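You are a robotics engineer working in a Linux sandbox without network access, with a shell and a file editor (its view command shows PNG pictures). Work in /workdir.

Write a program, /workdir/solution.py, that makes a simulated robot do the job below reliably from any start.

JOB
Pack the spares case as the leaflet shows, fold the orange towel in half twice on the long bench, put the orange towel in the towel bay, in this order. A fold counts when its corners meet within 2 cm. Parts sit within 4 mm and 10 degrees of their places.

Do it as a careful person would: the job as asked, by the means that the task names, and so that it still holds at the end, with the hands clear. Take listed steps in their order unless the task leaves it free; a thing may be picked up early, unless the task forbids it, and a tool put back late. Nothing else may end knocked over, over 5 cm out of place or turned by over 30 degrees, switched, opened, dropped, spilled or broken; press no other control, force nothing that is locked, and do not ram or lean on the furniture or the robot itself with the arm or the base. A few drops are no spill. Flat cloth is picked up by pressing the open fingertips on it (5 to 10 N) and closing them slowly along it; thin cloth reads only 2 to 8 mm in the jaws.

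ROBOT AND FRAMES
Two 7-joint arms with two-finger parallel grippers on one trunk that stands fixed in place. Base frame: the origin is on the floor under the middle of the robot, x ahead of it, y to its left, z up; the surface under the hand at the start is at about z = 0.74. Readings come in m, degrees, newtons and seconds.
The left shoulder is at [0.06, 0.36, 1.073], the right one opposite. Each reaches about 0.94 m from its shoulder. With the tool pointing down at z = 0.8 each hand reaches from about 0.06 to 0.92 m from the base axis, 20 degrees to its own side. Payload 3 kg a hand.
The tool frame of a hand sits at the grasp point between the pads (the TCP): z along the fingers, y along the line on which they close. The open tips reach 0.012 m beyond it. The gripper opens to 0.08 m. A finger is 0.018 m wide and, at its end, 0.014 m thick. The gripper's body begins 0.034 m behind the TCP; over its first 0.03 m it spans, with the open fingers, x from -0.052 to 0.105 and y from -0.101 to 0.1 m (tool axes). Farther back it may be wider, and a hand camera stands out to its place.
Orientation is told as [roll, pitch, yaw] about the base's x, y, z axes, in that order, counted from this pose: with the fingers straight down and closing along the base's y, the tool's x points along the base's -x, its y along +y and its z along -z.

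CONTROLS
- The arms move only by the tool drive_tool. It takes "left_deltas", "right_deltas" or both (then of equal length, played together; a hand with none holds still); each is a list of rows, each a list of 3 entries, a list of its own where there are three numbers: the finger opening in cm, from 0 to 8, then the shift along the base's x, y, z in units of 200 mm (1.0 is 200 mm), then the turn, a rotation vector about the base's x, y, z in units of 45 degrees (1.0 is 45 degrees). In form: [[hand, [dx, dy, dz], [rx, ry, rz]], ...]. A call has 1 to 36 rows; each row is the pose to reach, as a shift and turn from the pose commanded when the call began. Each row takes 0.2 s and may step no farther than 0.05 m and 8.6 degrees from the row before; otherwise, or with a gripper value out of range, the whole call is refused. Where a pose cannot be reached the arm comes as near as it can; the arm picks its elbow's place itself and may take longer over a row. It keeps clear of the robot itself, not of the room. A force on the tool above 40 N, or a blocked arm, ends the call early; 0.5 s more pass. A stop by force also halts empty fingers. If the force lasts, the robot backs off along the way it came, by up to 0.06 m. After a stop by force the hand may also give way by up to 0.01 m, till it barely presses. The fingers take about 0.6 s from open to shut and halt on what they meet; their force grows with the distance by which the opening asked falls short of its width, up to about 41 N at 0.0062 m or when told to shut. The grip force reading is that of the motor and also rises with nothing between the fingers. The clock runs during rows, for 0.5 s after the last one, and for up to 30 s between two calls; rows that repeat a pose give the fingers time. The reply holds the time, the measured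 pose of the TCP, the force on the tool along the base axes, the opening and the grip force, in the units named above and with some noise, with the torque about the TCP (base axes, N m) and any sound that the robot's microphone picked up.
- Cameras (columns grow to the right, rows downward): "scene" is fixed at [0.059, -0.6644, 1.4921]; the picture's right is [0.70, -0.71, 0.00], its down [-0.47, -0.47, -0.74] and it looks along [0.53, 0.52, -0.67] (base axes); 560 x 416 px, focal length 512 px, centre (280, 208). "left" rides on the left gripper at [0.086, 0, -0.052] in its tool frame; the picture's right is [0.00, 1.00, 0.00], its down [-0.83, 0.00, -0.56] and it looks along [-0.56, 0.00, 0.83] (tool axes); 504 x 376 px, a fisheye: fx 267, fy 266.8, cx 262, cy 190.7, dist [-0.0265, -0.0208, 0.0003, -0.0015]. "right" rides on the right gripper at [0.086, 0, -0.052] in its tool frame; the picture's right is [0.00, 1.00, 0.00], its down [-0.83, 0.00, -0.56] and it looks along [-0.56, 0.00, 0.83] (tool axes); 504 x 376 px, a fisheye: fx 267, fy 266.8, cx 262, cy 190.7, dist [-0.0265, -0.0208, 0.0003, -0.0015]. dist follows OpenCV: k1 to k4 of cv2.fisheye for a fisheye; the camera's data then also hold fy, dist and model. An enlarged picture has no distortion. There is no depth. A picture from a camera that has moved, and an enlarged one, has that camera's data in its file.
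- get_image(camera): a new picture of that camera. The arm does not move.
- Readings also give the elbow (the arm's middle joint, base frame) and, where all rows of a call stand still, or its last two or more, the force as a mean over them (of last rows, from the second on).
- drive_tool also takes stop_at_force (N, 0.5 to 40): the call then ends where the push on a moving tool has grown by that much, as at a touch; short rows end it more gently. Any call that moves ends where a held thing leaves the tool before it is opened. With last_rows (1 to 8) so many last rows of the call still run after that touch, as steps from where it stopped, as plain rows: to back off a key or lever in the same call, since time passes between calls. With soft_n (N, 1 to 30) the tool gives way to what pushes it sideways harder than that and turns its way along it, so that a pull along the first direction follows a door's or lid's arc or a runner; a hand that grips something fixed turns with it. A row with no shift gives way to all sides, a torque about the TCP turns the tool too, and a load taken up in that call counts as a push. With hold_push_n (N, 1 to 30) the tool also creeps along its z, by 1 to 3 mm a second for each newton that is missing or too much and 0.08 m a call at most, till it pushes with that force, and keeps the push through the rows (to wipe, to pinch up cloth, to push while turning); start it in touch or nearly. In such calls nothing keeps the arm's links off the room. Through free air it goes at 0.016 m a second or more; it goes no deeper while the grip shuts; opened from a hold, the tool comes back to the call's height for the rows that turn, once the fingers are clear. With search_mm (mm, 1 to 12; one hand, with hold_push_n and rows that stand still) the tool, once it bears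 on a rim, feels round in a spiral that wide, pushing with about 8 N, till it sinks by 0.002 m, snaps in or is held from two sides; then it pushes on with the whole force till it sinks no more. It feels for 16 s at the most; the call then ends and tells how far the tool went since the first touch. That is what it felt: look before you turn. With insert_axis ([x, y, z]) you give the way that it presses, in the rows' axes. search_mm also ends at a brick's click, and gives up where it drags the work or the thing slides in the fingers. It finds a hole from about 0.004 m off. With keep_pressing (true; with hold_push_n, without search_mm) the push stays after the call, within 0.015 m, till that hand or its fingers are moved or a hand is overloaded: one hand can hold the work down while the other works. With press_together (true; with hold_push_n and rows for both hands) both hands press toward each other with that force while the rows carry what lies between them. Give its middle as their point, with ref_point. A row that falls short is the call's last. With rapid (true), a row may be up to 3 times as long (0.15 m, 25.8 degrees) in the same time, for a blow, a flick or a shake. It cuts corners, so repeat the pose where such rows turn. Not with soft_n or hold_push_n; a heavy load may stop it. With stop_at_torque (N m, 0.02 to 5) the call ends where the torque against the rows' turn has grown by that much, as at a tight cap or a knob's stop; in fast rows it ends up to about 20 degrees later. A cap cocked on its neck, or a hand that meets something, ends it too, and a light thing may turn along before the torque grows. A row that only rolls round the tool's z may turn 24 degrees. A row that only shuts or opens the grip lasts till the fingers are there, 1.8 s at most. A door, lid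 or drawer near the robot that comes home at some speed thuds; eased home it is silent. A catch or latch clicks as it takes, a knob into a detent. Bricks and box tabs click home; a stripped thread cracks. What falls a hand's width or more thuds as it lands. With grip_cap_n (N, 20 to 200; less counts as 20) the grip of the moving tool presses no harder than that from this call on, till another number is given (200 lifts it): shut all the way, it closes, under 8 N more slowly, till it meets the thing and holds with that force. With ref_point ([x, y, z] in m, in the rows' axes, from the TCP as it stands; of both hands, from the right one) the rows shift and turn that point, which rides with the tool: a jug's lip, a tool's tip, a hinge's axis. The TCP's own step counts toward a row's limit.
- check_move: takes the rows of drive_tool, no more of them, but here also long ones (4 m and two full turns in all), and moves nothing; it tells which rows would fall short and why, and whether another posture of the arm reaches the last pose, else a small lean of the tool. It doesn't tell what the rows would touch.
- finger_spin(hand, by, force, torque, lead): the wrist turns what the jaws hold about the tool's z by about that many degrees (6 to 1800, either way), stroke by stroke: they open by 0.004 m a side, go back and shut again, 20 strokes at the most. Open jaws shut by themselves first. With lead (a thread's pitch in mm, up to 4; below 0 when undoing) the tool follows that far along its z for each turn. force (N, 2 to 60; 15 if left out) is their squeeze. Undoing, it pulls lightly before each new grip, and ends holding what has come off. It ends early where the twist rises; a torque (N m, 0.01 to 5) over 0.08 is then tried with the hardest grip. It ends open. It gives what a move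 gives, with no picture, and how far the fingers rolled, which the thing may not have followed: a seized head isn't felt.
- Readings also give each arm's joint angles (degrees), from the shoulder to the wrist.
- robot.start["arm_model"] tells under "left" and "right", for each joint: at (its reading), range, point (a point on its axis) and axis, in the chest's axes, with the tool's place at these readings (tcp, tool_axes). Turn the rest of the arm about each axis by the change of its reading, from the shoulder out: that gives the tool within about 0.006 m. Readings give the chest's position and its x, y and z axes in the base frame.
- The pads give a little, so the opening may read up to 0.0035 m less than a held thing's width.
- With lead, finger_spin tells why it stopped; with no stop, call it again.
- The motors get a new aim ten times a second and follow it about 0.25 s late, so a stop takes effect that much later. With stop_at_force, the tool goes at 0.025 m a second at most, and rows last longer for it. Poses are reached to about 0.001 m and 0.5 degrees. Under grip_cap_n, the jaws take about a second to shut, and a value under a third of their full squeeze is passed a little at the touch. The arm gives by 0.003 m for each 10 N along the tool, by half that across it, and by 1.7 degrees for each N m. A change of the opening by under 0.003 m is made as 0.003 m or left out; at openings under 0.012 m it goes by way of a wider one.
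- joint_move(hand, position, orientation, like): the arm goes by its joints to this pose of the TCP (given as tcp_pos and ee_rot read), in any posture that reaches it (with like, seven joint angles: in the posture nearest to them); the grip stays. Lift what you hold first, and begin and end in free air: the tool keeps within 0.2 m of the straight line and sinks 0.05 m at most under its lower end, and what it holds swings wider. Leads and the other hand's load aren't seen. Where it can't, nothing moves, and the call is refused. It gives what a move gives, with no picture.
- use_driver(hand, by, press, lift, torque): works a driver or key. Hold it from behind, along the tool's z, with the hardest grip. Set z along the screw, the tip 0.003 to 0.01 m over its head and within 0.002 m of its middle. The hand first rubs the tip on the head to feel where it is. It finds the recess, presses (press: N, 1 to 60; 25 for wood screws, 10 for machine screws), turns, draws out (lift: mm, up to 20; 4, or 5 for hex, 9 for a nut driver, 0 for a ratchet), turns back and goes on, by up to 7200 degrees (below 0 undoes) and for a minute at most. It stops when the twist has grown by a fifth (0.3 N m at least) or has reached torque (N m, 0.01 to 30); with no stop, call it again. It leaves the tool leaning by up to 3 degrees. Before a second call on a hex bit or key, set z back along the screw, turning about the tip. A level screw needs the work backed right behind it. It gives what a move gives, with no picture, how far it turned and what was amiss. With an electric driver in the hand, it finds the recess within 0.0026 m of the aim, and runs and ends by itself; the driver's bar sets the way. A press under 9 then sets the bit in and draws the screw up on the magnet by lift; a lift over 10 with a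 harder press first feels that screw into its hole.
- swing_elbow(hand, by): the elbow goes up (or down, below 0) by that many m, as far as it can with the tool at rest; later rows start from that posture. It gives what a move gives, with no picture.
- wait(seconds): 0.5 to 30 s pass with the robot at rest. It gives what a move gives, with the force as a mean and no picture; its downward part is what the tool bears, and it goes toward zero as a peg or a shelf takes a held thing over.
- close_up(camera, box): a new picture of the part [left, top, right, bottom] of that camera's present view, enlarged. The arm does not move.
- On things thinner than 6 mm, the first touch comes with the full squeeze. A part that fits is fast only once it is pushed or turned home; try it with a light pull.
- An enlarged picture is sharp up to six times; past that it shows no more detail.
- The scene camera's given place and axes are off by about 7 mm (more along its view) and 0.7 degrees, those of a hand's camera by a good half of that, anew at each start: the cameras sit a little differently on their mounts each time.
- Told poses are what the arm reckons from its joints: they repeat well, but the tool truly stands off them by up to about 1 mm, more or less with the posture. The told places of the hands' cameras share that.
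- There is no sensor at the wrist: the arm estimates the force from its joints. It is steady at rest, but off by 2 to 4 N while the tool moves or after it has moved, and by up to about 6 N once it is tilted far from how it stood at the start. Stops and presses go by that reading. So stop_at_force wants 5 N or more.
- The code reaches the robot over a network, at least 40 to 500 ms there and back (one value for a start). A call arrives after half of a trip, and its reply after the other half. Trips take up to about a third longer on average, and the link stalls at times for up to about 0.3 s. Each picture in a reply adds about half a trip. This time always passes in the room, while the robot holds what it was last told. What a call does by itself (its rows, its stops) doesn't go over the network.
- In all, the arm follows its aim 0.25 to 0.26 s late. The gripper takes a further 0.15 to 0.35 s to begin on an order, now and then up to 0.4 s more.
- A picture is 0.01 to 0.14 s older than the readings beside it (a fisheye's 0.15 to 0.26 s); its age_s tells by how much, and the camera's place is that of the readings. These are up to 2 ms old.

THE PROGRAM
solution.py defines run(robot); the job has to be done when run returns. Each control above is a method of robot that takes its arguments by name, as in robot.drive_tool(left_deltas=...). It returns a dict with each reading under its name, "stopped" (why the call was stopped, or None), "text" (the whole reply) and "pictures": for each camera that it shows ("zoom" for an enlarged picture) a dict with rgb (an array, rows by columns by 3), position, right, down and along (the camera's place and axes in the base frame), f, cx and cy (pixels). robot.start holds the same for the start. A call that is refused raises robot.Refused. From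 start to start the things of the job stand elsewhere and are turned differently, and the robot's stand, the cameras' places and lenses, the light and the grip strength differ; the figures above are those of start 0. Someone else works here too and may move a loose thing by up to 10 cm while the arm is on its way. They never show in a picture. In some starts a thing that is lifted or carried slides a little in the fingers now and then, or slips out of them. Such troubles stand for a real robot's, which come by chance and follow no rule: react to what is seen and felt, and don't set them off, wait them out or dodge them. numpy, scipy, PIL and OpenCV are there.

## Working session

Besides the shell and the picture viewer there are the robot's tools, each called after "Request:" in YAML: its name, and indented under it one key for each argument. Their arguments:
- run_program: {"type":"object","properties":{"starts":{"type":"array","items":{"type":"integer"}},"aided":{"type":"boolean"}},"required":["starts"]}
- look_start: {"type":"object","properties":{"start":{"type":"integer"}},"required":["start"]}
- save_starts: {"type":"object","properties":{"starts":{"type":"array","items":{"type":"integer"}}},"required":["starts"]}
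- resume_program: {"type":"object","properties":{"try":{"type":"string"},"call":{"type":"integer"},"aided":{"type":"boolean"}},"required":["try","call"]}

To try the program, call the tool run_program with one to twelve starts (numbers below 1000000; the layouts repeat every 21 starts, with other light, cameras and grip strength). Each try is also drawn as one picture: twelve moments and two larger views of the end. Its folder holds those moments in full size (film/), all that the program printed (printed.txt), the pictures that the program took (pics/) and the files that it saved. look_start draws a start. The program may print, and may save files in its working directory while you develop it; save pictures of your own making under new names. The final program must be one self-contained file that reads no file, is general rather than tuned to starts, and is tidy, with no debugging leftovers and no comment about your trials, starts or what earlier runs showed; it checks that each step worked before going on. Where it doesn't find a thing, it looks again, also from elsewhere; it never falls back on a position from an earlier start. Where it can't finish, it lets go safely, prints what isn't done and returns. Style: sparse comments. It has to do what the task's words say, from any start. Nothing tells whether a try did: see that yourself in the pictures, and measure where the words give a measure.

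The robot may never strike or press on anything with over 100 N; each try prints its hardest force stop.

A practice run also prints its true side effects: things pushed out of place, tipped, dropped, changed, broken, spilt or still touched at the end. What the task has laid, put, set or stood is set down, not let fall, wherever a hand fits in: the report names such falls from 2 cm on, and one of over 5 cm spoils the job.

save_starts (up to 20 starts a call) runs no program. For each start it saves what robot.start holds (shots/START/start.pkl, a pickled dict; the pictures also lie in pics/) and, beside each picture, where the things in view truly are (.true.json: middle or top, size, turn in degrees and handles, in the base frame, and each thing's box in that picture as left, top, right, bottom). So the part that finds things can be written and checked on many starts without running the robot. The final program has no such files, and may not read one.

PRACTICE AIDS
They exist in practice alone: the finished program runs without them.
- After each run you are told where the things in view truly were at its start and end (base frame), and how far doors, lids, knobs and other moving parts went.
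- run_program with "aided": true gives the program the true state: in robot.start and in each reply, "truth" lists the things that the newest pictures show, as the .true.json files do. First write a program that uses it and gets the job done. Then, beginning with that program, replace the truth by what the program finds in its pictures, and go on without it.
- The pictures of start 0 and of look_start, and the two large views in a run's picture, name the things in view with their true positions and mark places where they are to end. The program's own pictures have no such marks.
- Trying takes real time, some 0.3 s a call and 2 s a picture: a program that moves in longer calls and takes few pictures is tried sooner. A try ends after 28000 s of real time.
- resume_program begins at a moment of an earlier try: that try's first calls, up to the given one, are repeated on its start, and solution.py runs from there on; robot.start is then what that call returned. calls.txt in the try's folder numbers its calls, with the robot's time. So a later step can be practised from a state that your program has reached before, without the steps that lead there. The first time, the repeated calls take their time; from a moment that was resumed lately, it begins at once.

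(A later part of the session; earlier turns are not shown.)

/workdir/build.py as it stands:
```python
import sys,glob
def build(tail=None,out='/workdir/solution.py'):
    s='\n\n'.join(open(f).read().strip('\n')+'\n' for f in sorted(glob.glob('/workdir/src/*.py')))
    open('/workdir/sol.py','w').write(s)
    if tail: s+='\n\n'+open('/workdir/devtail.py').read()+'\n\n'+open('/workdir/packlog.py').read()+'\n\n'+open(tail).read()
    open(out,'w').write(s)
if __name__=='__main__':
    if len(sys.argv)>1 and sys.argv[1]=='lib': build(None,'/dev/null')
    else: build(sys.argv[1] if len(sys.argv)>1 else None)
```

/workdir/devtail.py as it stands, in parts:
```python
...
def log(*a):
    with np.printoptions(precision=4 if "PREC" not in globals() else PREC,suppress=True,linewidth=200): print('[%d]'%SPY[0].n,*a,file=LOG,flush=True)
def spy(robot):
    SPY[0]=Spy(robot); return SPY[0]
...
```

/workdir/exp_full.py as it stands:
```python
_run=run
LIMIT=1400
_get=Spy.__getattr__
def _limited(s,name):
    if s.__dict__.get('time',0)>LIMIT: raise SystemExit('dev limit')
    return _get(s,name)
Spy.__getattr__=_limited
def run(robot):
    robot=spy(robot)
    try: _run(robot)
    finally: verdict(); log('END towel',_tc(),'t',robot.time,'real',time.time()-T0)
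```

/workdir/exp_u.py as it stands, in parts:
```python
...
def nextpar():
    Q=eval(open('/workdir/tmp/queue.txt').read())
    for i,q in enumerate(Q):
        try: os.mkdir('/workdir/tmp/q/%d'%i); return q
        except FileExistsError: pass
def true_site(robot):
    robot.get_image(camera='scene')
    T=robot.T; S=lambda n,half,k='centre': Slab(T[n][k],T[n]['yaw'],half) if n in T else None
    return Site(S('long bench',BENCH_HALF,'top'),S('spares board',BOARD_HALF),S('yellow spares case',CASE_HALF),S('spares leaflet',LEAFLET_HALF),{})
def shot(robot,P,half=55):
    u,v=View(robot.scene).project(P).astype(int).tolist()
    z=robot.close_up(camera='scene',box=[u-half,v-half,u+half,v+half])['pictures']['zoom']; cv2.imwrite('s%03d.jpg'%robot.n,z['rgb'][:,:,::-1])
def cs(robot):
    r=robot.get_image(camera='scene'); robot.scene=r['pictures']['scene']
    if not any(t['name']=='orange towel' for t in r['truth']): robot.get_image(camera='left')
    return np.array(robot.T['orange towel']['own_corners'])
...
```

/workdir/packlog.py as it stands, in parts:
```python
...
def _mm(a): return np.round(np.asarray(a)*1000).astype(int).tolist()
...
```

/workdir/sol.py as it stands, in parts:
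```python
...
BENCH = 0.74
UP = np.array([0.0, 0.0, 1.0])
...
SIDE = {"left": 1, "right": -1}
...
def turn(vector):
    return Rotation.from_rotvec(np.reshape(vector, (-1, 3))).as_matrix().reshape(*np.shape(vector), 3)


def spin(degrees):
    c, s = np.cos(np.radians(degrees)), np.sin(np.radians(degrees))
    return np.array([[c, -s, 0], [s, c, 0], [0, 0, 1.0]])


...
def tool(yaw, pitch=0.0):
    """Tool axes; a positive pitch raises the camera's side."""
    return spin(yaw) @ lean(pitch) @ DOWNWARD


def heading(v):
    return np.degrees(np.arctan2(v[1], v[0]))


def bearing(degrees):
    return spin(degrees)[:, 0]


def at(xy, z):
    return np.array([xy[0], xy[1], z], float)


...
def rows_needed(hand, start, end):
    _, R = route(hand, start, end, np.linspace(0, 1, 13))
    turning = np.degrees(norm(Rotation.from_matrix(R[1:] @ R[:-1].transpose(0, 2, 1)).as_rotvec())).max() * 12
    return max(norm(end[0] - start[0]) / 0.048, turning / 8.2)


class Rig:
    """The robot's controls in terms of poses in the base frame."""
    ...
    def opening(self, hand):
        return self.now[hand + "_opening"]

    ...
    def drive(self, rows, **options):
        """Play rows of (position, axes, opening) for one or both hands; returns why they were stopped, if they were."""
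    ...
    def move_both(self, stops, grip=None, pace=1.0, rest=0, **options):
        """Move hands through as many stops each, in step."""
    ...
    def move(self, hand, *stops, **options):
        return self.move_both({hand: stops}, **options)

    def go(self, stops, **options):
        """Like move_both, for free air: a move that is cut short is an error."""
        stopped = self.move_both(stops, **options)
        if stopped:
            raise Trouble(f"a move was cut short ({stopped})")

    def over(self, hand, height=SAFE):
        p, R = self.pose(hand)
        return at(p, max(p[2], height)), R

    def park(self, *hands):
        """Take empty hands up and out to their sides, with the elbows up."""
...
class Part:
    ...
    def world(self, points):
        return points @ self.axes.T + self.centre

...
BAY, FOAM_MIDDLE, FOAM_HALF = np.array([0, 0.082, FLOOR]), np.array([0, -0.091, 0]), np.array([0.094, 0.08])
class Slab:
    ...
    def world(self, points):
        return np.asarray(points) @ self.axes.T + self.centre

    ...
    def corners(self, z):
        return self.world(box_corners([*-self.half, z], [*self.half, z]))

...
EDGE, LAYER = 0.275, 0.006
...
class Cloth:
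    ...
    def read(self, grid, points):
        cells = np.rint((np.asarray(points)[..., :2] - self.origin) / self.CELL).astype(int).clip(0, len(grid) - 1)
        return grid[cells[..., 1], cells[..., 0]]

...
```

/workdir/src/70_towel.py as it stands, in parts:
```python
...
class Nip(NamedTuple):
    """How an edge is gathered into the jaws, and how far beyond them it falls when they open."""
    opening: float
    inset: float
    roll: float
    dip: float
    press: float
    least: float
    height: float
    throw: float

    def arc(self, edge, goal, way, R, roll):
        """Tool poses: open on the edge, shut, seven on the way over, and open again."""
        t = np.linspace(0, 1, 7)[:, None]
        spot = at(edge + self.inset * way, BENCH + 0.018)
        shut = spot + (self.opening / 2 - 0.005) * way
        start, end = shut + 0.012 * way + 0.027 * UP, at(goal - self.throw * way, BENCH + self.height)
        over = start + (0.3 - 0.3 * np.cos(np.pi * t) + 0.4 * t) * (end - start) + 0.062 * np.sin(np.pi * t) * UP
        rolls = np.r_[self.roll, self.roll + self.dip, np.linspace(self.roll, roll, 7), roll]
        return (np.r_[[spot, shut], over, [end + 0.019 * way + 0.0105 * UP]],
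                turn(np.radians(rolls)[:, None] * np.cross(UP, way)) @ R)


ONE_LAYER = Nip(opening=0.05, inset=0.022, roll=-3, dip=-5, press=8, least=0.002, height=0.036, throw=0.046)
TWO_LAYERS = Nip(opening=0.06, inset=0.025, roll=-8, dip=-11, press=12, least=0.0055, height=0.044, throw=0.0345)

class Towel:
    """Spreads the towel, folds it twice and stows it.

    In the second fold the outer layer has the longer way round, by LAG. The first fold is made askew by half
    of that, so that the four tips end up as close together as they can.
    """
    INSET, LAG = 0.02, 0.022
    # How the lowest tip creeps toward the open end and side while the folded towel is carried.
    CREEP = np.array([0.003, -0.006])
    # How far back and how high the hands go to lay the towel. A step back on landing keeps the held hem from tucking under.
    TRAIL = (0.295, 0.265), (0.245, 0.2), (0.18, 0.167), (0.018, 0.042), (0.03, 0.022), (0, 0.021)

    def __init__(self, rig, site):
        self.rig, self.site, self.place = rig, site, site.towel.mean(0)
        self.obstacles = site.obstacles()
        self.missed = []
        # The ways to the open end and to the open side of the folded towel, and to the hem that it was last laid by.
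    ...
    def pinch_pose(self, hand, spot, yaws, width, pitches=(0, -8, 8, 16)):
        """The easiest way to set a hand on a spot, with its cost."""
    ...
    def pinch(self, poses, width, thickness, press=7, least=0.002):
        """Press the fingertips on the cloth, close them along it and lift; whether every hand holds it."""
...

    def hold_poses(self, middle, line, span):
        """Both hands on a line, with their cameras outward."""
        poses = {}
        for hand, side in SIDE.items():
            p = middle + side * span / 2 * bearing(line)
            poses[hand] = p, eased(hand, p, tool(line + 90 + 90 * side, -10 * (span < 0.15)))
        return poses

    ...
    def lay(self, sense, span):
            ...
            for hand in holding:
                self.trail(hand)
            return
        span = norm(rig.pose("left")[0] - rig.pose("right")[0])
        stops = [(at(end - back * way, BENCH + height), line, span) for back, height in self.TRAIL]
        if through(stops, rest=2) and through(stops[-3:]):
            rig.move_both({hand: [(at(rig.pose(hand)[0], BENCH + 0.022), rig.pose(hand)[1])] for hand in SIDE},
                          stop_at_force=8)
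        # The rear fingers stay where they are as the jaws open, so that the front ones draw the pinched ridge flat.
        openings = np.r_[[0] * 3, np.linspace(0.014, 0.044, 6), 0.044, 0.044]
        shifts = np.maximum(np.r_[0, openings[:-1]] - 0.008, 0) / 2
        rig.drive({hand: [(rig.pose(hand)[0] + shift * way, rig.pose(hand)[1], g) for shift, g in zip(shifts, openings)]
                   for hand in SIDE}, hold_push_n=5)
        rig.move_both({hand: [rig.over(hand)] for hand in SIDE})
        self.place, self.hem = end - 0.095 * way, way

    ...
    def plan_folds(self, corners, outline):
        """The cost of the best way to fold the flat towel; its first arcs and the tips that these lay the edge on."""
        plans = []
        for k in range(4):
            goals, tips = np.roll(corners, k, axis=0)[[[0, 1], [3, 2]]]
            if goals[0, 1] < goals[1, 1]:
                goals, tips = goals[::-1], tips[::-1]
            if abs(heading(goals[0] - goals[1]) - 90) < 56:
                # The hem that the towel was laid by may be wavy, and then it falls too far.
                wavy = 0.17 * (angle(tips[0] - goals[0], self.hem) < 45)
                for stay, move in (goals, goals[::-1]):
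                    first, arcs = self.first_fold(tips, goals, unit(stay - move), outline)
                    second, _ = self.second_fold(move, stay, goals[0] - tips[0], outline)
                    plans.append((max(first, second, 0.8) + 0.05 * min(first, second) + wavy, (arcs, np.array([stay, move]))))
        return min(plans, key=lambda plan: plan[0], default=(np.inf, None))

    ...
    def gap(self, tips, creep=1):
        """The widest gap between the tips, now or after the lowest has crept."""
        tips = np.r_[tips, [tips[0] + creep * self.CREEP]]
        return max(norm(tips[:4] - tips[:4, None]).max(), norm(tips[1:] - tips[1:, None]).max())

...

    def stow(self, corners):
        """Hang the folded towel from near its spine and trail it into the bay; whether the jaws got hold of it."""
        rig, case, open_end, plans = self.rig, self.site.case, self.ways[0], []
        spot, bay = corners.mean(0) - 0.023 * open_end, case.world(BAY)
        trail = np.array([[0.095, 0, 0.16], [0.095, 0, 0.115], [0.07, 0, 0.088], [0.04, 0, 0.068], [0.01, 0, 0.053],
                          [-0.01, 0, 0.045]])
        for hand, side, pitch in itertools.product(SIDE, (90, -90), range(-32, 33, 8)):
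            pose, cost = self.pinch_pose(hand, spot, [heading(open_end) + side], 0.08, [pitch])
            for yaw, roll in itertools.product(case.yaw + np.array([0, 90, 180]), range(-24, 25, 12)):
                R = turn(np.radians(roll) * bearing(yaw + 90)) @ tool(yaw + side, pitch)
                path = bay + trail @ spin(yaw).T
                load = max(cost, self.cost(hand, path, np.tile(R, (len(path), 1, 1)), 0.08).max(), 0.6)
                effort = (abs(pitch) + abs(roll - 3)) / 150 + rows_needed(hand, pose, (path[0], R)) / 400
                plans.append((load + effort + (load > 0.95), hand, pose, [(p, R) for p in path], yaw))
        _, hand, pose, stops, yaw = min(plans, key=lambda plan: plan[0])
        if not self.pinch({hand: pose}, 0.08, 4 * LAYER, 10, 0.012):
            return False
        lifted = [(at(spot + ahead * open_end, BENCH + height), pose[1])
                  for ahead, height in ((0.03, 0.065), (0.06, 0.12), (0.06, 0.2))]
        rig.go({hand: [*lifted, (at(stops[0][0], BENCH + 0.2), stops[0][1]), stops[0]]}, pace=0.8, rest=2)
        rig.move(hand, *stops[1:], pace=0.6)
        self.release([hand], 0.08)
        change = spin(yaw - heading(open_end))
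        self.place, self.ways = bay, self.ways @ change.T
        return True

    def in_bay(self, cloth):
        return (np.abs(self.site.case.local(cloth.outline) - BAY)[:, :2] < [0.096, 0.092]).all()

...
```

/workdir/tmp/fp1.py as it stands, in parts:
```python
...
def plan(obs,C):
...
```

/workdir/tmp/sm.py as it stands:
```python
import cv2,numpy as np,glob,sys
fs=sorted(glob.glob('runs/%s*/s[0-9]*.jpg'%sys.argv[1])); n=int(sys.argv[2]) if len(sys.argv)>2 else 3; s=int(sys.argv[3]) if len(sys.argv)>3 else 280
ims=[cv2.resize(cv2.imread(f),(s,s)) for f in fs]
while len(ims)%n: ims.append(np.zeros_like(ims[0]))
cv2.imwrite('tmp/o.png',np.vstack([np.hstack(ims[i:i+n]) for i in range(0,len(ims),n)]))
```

View /workdir/tmp/o.png

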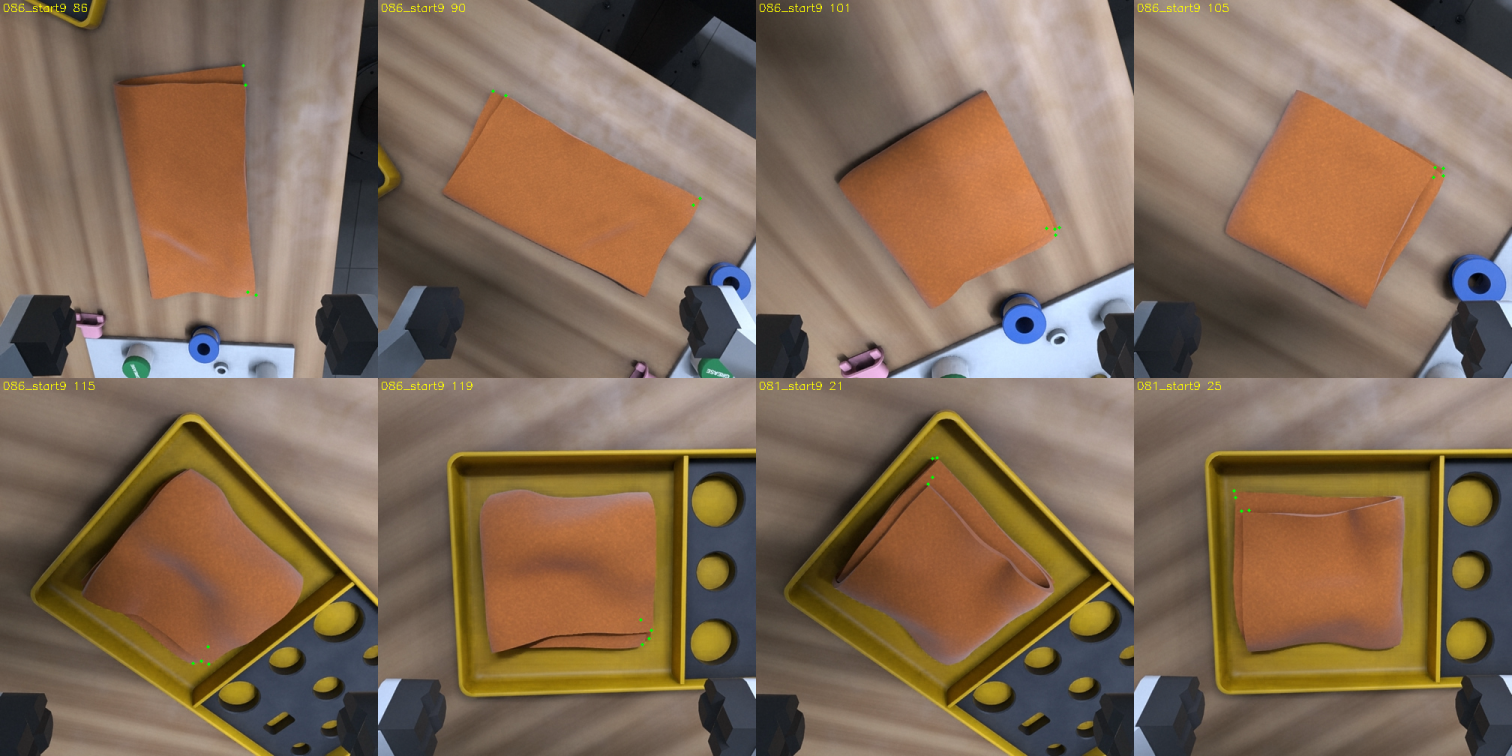

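```bash
cd /workdir && python3 - <<'E'
s=open('src/70_towel.py').read()
old=s[s.index("        # The rear fingers stay where they are"):s.index("        self.place, self.hem = end")]
s=s.replace(old,"        self.unpinch(SIDE, way, 0.044, 5)\n")
s=s.replace('''    def hold_poses(self''','''    def unpinch(self, hands, way, width, press):
        """Open the jaws on the cloth with the rear fingers at rest, so that the front ones draw the ridge flat."""
        rig = self.rig
        shut = max(rig.opening(hand) for hand in hands) + 0.003
        openings = np.r_[[0] * 3, np.arange(width, shut + 0.004, -0.006)[::-1], width, width]
        shifts = np.maximum(np.r_[0, openings[:-1]] - shut, 0) / 2
        rig.drive({hand: [(rig.pose(hand)[0] + shift * way, rig.pose(hand)[1], g) for shift, g in zip(shifts, openings)]
                   for hand in hands}, hold_push_n=press)
        rig.move_both({hand: [rig.over(hand)] for hand in hands})

    def hold_poses(self''')
s=s.replace("    height: float\n","    lead: float\n    height: float\n").replace("shut + 0.012 * way + 0.027 * UP","shut + self.lead * way + 0.027 * UP")
s=s.replace("least=0.002, height","least=0.002, lead=0.025, height").replace("least=0.0055, height","least=0.0055, lead=0.012, height")
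old=s[s.index("    def stow"):s.index("    def in_bay")]
new='''    SENSE, GRAB, WIDE, PRESS = -1, 0.023, 0.08, 8

    def stow(self, corners):
        """Hang the folded towel from near its spine and trail it into the bay; whether the jaws got hold of it."""
        rig, case, back, plans = self.rig, self.site.case, -self.SENSE * self.ways[0], []
        spot, bay = corners.mean(0) - self.GRAB * back, case.world(BAY)
        trail = np.array([[0.095, 0, 0.16], [0.095, 0, 0.115], [0.07, 0, 0.088], [0.04, 0, 0.062], [0.015, 0, 0.04],
                          [0.003, 0, 0.028], [-0.027, 0, 0.024]])
        for hand, side, pitch in itertools.product(SIDE, (90, -90), range(-32, 33, 8)):
            pose, cost = self.pinch_pose(hand, spot, [heading(back) + side], self.WIDE, [pitch])
            for yaw, roll in itertools.product(case.yaw + np.array([0, 90, 180, 270]), range(-24, 25, 12)):
                R = turn(np.radians(roll) * bearing(yaw + 90)) @ tool(yaw + side, pitch)
                path = bay + trail @ spin(yaw).T
                turned = np.tile(R, (len(path), 1, 1))
                load = max(cost, self.cost(hand, path, turned, 0.02).max(), self.cost(hand, path[-1:], turned[-1:], self.WIDE)[0], 0.6)
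                effort = abs(pitch) / 150 + abs(roll) / 60 + rows_needed(hand, pose, (path[0], R)) / 400
                plans.append((load + effort + (load > 0.95), hand, pose, [(p, R) for p in path[:-1]], yaw))
        _, hand, pose, stops, yaw = min(plans, key=lambda plan: plan[0])
        if not self.pinch({hand: pose}, self.WIDE, 5 * LAYER, 10, 0.012):
            return False
        lifted = [(at(spot + ahead * back, BENCH + height), pose[1])
                  for ahead, height in ((0.03, 0.065), (0.06, 0.12), (0.06, 0.2))]
        rig.go({hand: [*lifted, (at(stops[0][0], BENCH + 0.2), stops[0][1]), stops[0]]}, pace=0.8, rest=2)
        rig.move(hand, *stops[1:], pace=0.6)
        self.unpinch([hand], -bearing(yaw), self.WIDE, self.PRESS)
        self.place, self.ways = bay, self.ways @ spin(yaw - heading(back)).T
        return True

'''
s=s.replace(old,new)
open('src/70_towel.py','w').write(s)
E
cat exp_s3.py; cat > exp_s4.py <<'E'
exec(open('/workdir/exp_u.py').read().split('class Strip')[0])
def run(robot):
    robot=spy(robot); rig=Rig(robot); site=true_site(robot); C=cs(robot); site.towel=C; Towel.find_home=lambda s:(0,0); tw=Towel(rig,site)
    tw.ways=np.array([[0,1,0],[-1,0,0.]]); k=np.argsort(C[:,2])
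    def st(tag):
        C=cs(robot)[k]; T=C@tw.ways.T; c=np.array(robot.T['orange towel']['centre'])
        log(tag,_mm(T[1:]-T[0]),'z',_mm(C[:,2]-BENCH),'gap %.1f'%(tw.gap(T,0)*1000),'centre',_mm((c-site.case.world(BAY))@tw.ways.T),'t',robot.time); shot(robot,c,50); return at(c,BENCH)
    c=st('start')
    for par in nextpar():
        tw.SENSE,tw.GRAB,tw.WIDE,tw.PRESS=par
        tw.stow(c[None]); rig.park(*SIDE); c=st(par)
E
python3 build.py exp_s4.py; cat uq.sh; ./uq.sh "[[(-1,.023,.08,8)]*3,[(1,.018,.08,8)]*3]"
```

```text
exec(open('/workdir/exp_u.py').read().split('class Strip')[0]); del PREC
def run(robot):
    robot=spy(robot); rig=Rig(robot); site=true_site(robot); site.towel=np.array([robot.T['orange towel']['centre']])
    rig.mount={h:np.array(m) for h,m in {'left': [-0.00229, 0.00213, 0.0031, 0.0018, -0.00172, -0.00155], 'right': [-0.00133, -0.00151, -0.00235, -0.0034, 0.00348, -0.00179]}.items()}
    Towel.find_home=lambda s:(0,0); tw=Towel(rig,site); tw.open_end,tw.open_side=np.array([0,1.,0]),np.array([-1.,0,0])
    C=cs(robot); IDX[0]=list(np.argsort(C[:,2])),C
    q=nextpar()
    if q:
        f=tw.pinch_pose; tw.pinch_pose=lambda h,s,y,w,p: (f(h,s,y,w,p)[0],f(h,s,y,w,p)[1]*(1 if abs(p[0])==q else 9)+(abs(p[0])!=q)*2)
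    tw.put_away(tw.look(4)); rig.park(*SIDE); cs(robot); shot(robot,site.case.world(BAY),70)
    log('END towel',_tc(),site.case.local(np.array(robot.T['orange towel']['centre']))-BAY)
#!/bin/bash
rm -rf /workdir/tmp/q/*; echo "$1" > /workdir/tmp/queue.txt
```

Request:
resume_program:
  try: "072_start9"
  call: 153
  aided: true

```text
start 9: the program ran to its end; ended at 454 s after 40 calls; force stops 0; side effects: none; picture: runs/087_start9/film.png
truly, at the start (base frame, m): yellow spares case middle [0.558, -0.391, 0.755], turned 151.0 degrees; green grease pot middle [0.566, 0.243, 0.764], turned -78.0 degrees; orange seal pot middle [0.381, 0.262, 0.768], turned 109.0 degrees; blue line spool middle [0.468, 0.208, 0.758], turned 162.0 degrees; teal defog bottle middle [0.602, 0.368, 0.782], turned -58.0 degrees; marker beacon middle [0.501, 0.358, 0.779], turned -4.0 degrees; black valve stopper middle [0.367, 0.369, 0.763], turned -6.0 degrees; brass valve insert middle [0.429, 0.359, 0.76], turned 31.0 degrees; pink mouthpiece middle [0.636, 0.189, 0.751], turned -3.0 degrees; purple torch battery middle [0.614, 0.323, 0.78], turned -50.0 degrees; inflator nipple middle [0.319, 0.325, 0.748], turned 18.0 degrees; orange towel middle [0.592, 0.026, 0.762], its own corners [[0.563, -0.016, 0.743], [0.512, 0.073, 0.743], [0.547, 0.085, 0.785], [0.673, -0.084, 0.743]], 29% lying open; long bench top [0.699, -0.54, 0.74], turned -90.0 degrees; towel bay top [0.519, -0.463, 0.745], turned 151.0 degrees; spares board middle [0.498, 0.3, 0.748], turned -90.0 degrees
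truly, at the end (base frame, m): yellow spares case middle [0.558, -0.391, 0.755], turned 151.0 degrees; green grease pot middle [0.566, 0.243, 0.764], turned -78.0 degrees; orange seal pot middle [0.381, 0.262, 0.768], turned 109.0 degrees; blue line spool middle [0.468, 0.208, 0.758], turned 162.0 degrees; teal defog bottle middle [0.602, 0.368, 0.782], turned -58.0 degrees; marker beacon middle [0.501, 0.358, 0.779], turned -4.0 degrees; black valve stopper middle [0.367, 0.369, 0.763], turned -6.0 degrees; brass valve insert middle [0.429, 0.359, 0.76], turned 31.0 degrees; pink mouthpiece middle [0.636, 0.189, 0.751], turned -3.0 degrees; purple torch battery middle [0.614, 0.323, 0.78], turned -50.0 degrees; inflator nipple middle [0.319, 0.325, 0.748], turned 18.0 degrees; orange towel middle [0.52, -0.464, 0.761], its own corners [[0.605, -0.431, 0.748], [0.594, -0.442, 0.748], [0.593, -0.433, 0.766], [0.611, -0.433, 0.759]], 23% lying open; long bench top [0.699, -0.54, 0.74], turned -90.0 degrees; towel bay top [0.519, -0.463, 0.745], turned 151.0 degrees
```

Request:
resume_program:
  try: "072_start9"
  call: 153
  aided: true

```text
start 9: the program ran to its end; ended at 458 s after 40 calls; force stops 0; side effects: none; picture: runs/088_start9/film.png
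truly, at the start (base frame, m): yellow spares case middle [0.558, -0.391, 0.755], turned 151.0 degrees; green grease pot middle [0.566, 0.243, 0.764], turned -78.0 degrees; orange seal pot middle [0.381, 0.262, 0.768], turned 109.0 degrees; blue line spool middle [0.468, 0.208, 0.758], turned 162.0 degrees; teal defog bottle middle [0.602, 0.368, 0.782], turned -58.0 degrees; marker beacon middle [0.501, 0.358, 0.779], turned -4.0 degrees; black valve stopper middle [0.367, 0.369, 0.763], turned -6.0 degrees; brass valve insert middle [0.429, 0.359, 0.76], turned 31.0 degrees; pink mouthpiece middle [0.636, 0.189, 0.751], turned -3.0 degrees; purple torch battery middle [0.614, 0.323, 0.78], turned -50.0 degrees; inflator nipple middle [0.319, 0.325, 0.748], turned 18.0 degrees; orange towel middle [0.592, 0.026, 0.762], its own corners [[0.563, -0.016, 0.743], [0.512, 0.073, 0.743], [0.547, 0.085, 0.785], [0.673, -0.084, 0.743]], 29% lying open; long bench top [0.699, -0.54, 0.74], turned -90.0 degrees; towel bay top [0.519, -0.463, 0.745], turned 151.0 degrees; spares board middle [0.498, 0.3, 0.748], turned -90.0 degrees
truly, at the end (base frame, m): yellow spares case middle [0.558, -0.391, 0.755], turned 151.0 degrees; green grease pot middle [0.566, 0.243, 0.764], turned -78.0 degrees; orange seal pot middle [0.381, 0.262, 0.768], turned 109.0 degrees; blue line spool middle [0.468, 0.208, 0.758], turned 162.0 degrees; teal defog bottle middle [0.602, 0.368, 0.782], turned -58.0 degrees; marker beacon middle [0.501, 0.358, 0.779], turned -4.0 degrees; black valve stopper middle [0.367, 0.369, 0.763], turned -6.0 degrees; brass valve insert middle [0.429, 0.359, 0.76], turned 31.0 degrees; pink mouthpiece middle [0.636, 0.189, 0.751], turned -3.0 degrees;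 purple torch battery middle [0.614, 0.323, 0.78], turned -50.0 degrees; inflator nipple middle [0.319, 0.325, 0.748], turned 18.0 degrees; orange towel middle [0.518, -0.464, 0.763], its own corners [[0.44, -0.483, 0.748], [0.472, -0.475, 0.748], [0.437, -0.49, 0.778], [0.435, -0.477, 0.748]], 24% lying open; long bench top [0.699, -0.54, 0.74], turned -90.0 degrees; towel bay top [0.519, -0.463, 0.745], turned 151.0 degrees
```

```bash
cd /workdir; cat runs/08[78]_start9/log.txt | grep -v 'unwind' | cut -c1-200
```

```text
[6] start [[11, 4], [14, 3], [0, -3]] z [3, 7, 15, 24] gap 15.2 centre [545, -12] t 357.0
[11]   lift True [('r', [0.53, 0.059], 0.0162)]
[17] (-1, 0.023, 0.08, 8) [[4, 15], [8, 17], [-8, 5]] z [8, 9, 20, 26] gap 20.2 centre [13, -2] t 396.1
[22]   lift True [('r', [0.509, -0.46], 0.0192)]
[28] (-1, 0.023, 0.08, 8) [[7, 15], [11, 17], [-2, 4]] z [8, 9, 18, 27] gap 20.1 centre [-4, -1] t 424.5
[33]   lift True [('r', [0.494, -0.451], 0.0178)]
[39] (-1, 0.023, 0.08, 8) [[4, 15], [11, 16], [-5, 7]] z [8, 8, 19, 26] gap 19.2 centre [2, 0] t 453.2
[6] start [[11, 4], [14, 3], [0, -3]] z [3, 7, 15, 24] gap 15.2 centre [545, -12] t 357.0
[11]   lift True [('r', [0.53, 0.1], 0.0165)]
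[17] (1, 0.018, 0.08, 8) [[5, 9], [15, 6], [-3, 3]] z [8, 12, 19, 26] gap 18.0 centre [-2, 0] t 395.6
[22]   lift True [('r', [0.504, -0.455], 0.0184)]
[28] (1, 0.018, 0.08, 8) [[16, 8], [23, 6], [8, 18]] z [8, 8, 11, 40] gap 23.8 centre [2, -1] t 425.7
[33]   lift True [('r', [0.501, -0.452], 0.0165)]
[39] (1, 0.018, 0.08, 8) [[24, 23], [31, 20], [23, 30]] z [8, 8, 8, 38] gap 38.1 centre [0, 1] t 456.7
```

```bash
cd /workdir && python3 - <<'E'
s=open('src/70_towel.py').read()
old=s[s.index("    SENSE, GRAB"):s.index("    def in_bay")]
new=old.replace("    SENSE, GRAB, WIDE, PRESS = -1, 0.023, 0.08, 8\n\n","").replace("-self.SENSE * self.ways[0]","self.ways[0]").replace("self.GRAB","0.023").replace("self.WIDE","0.08").replace("self.PRESS","8")
s=s.replace(old,new).replace("throw=0.046","throw=0.049").replace("wavy = 0.17 *","wavy = 0.04 *").replace("CREEP = np.array([0.003, -0.006])","CREEP = np.array([0.003, -0.007])")
open('src/70_towel.py','w').write(s)
E
python3 tmp/sm.py 087 4 260; python3 build.py exp_full.py
```

```text
(no output)
```

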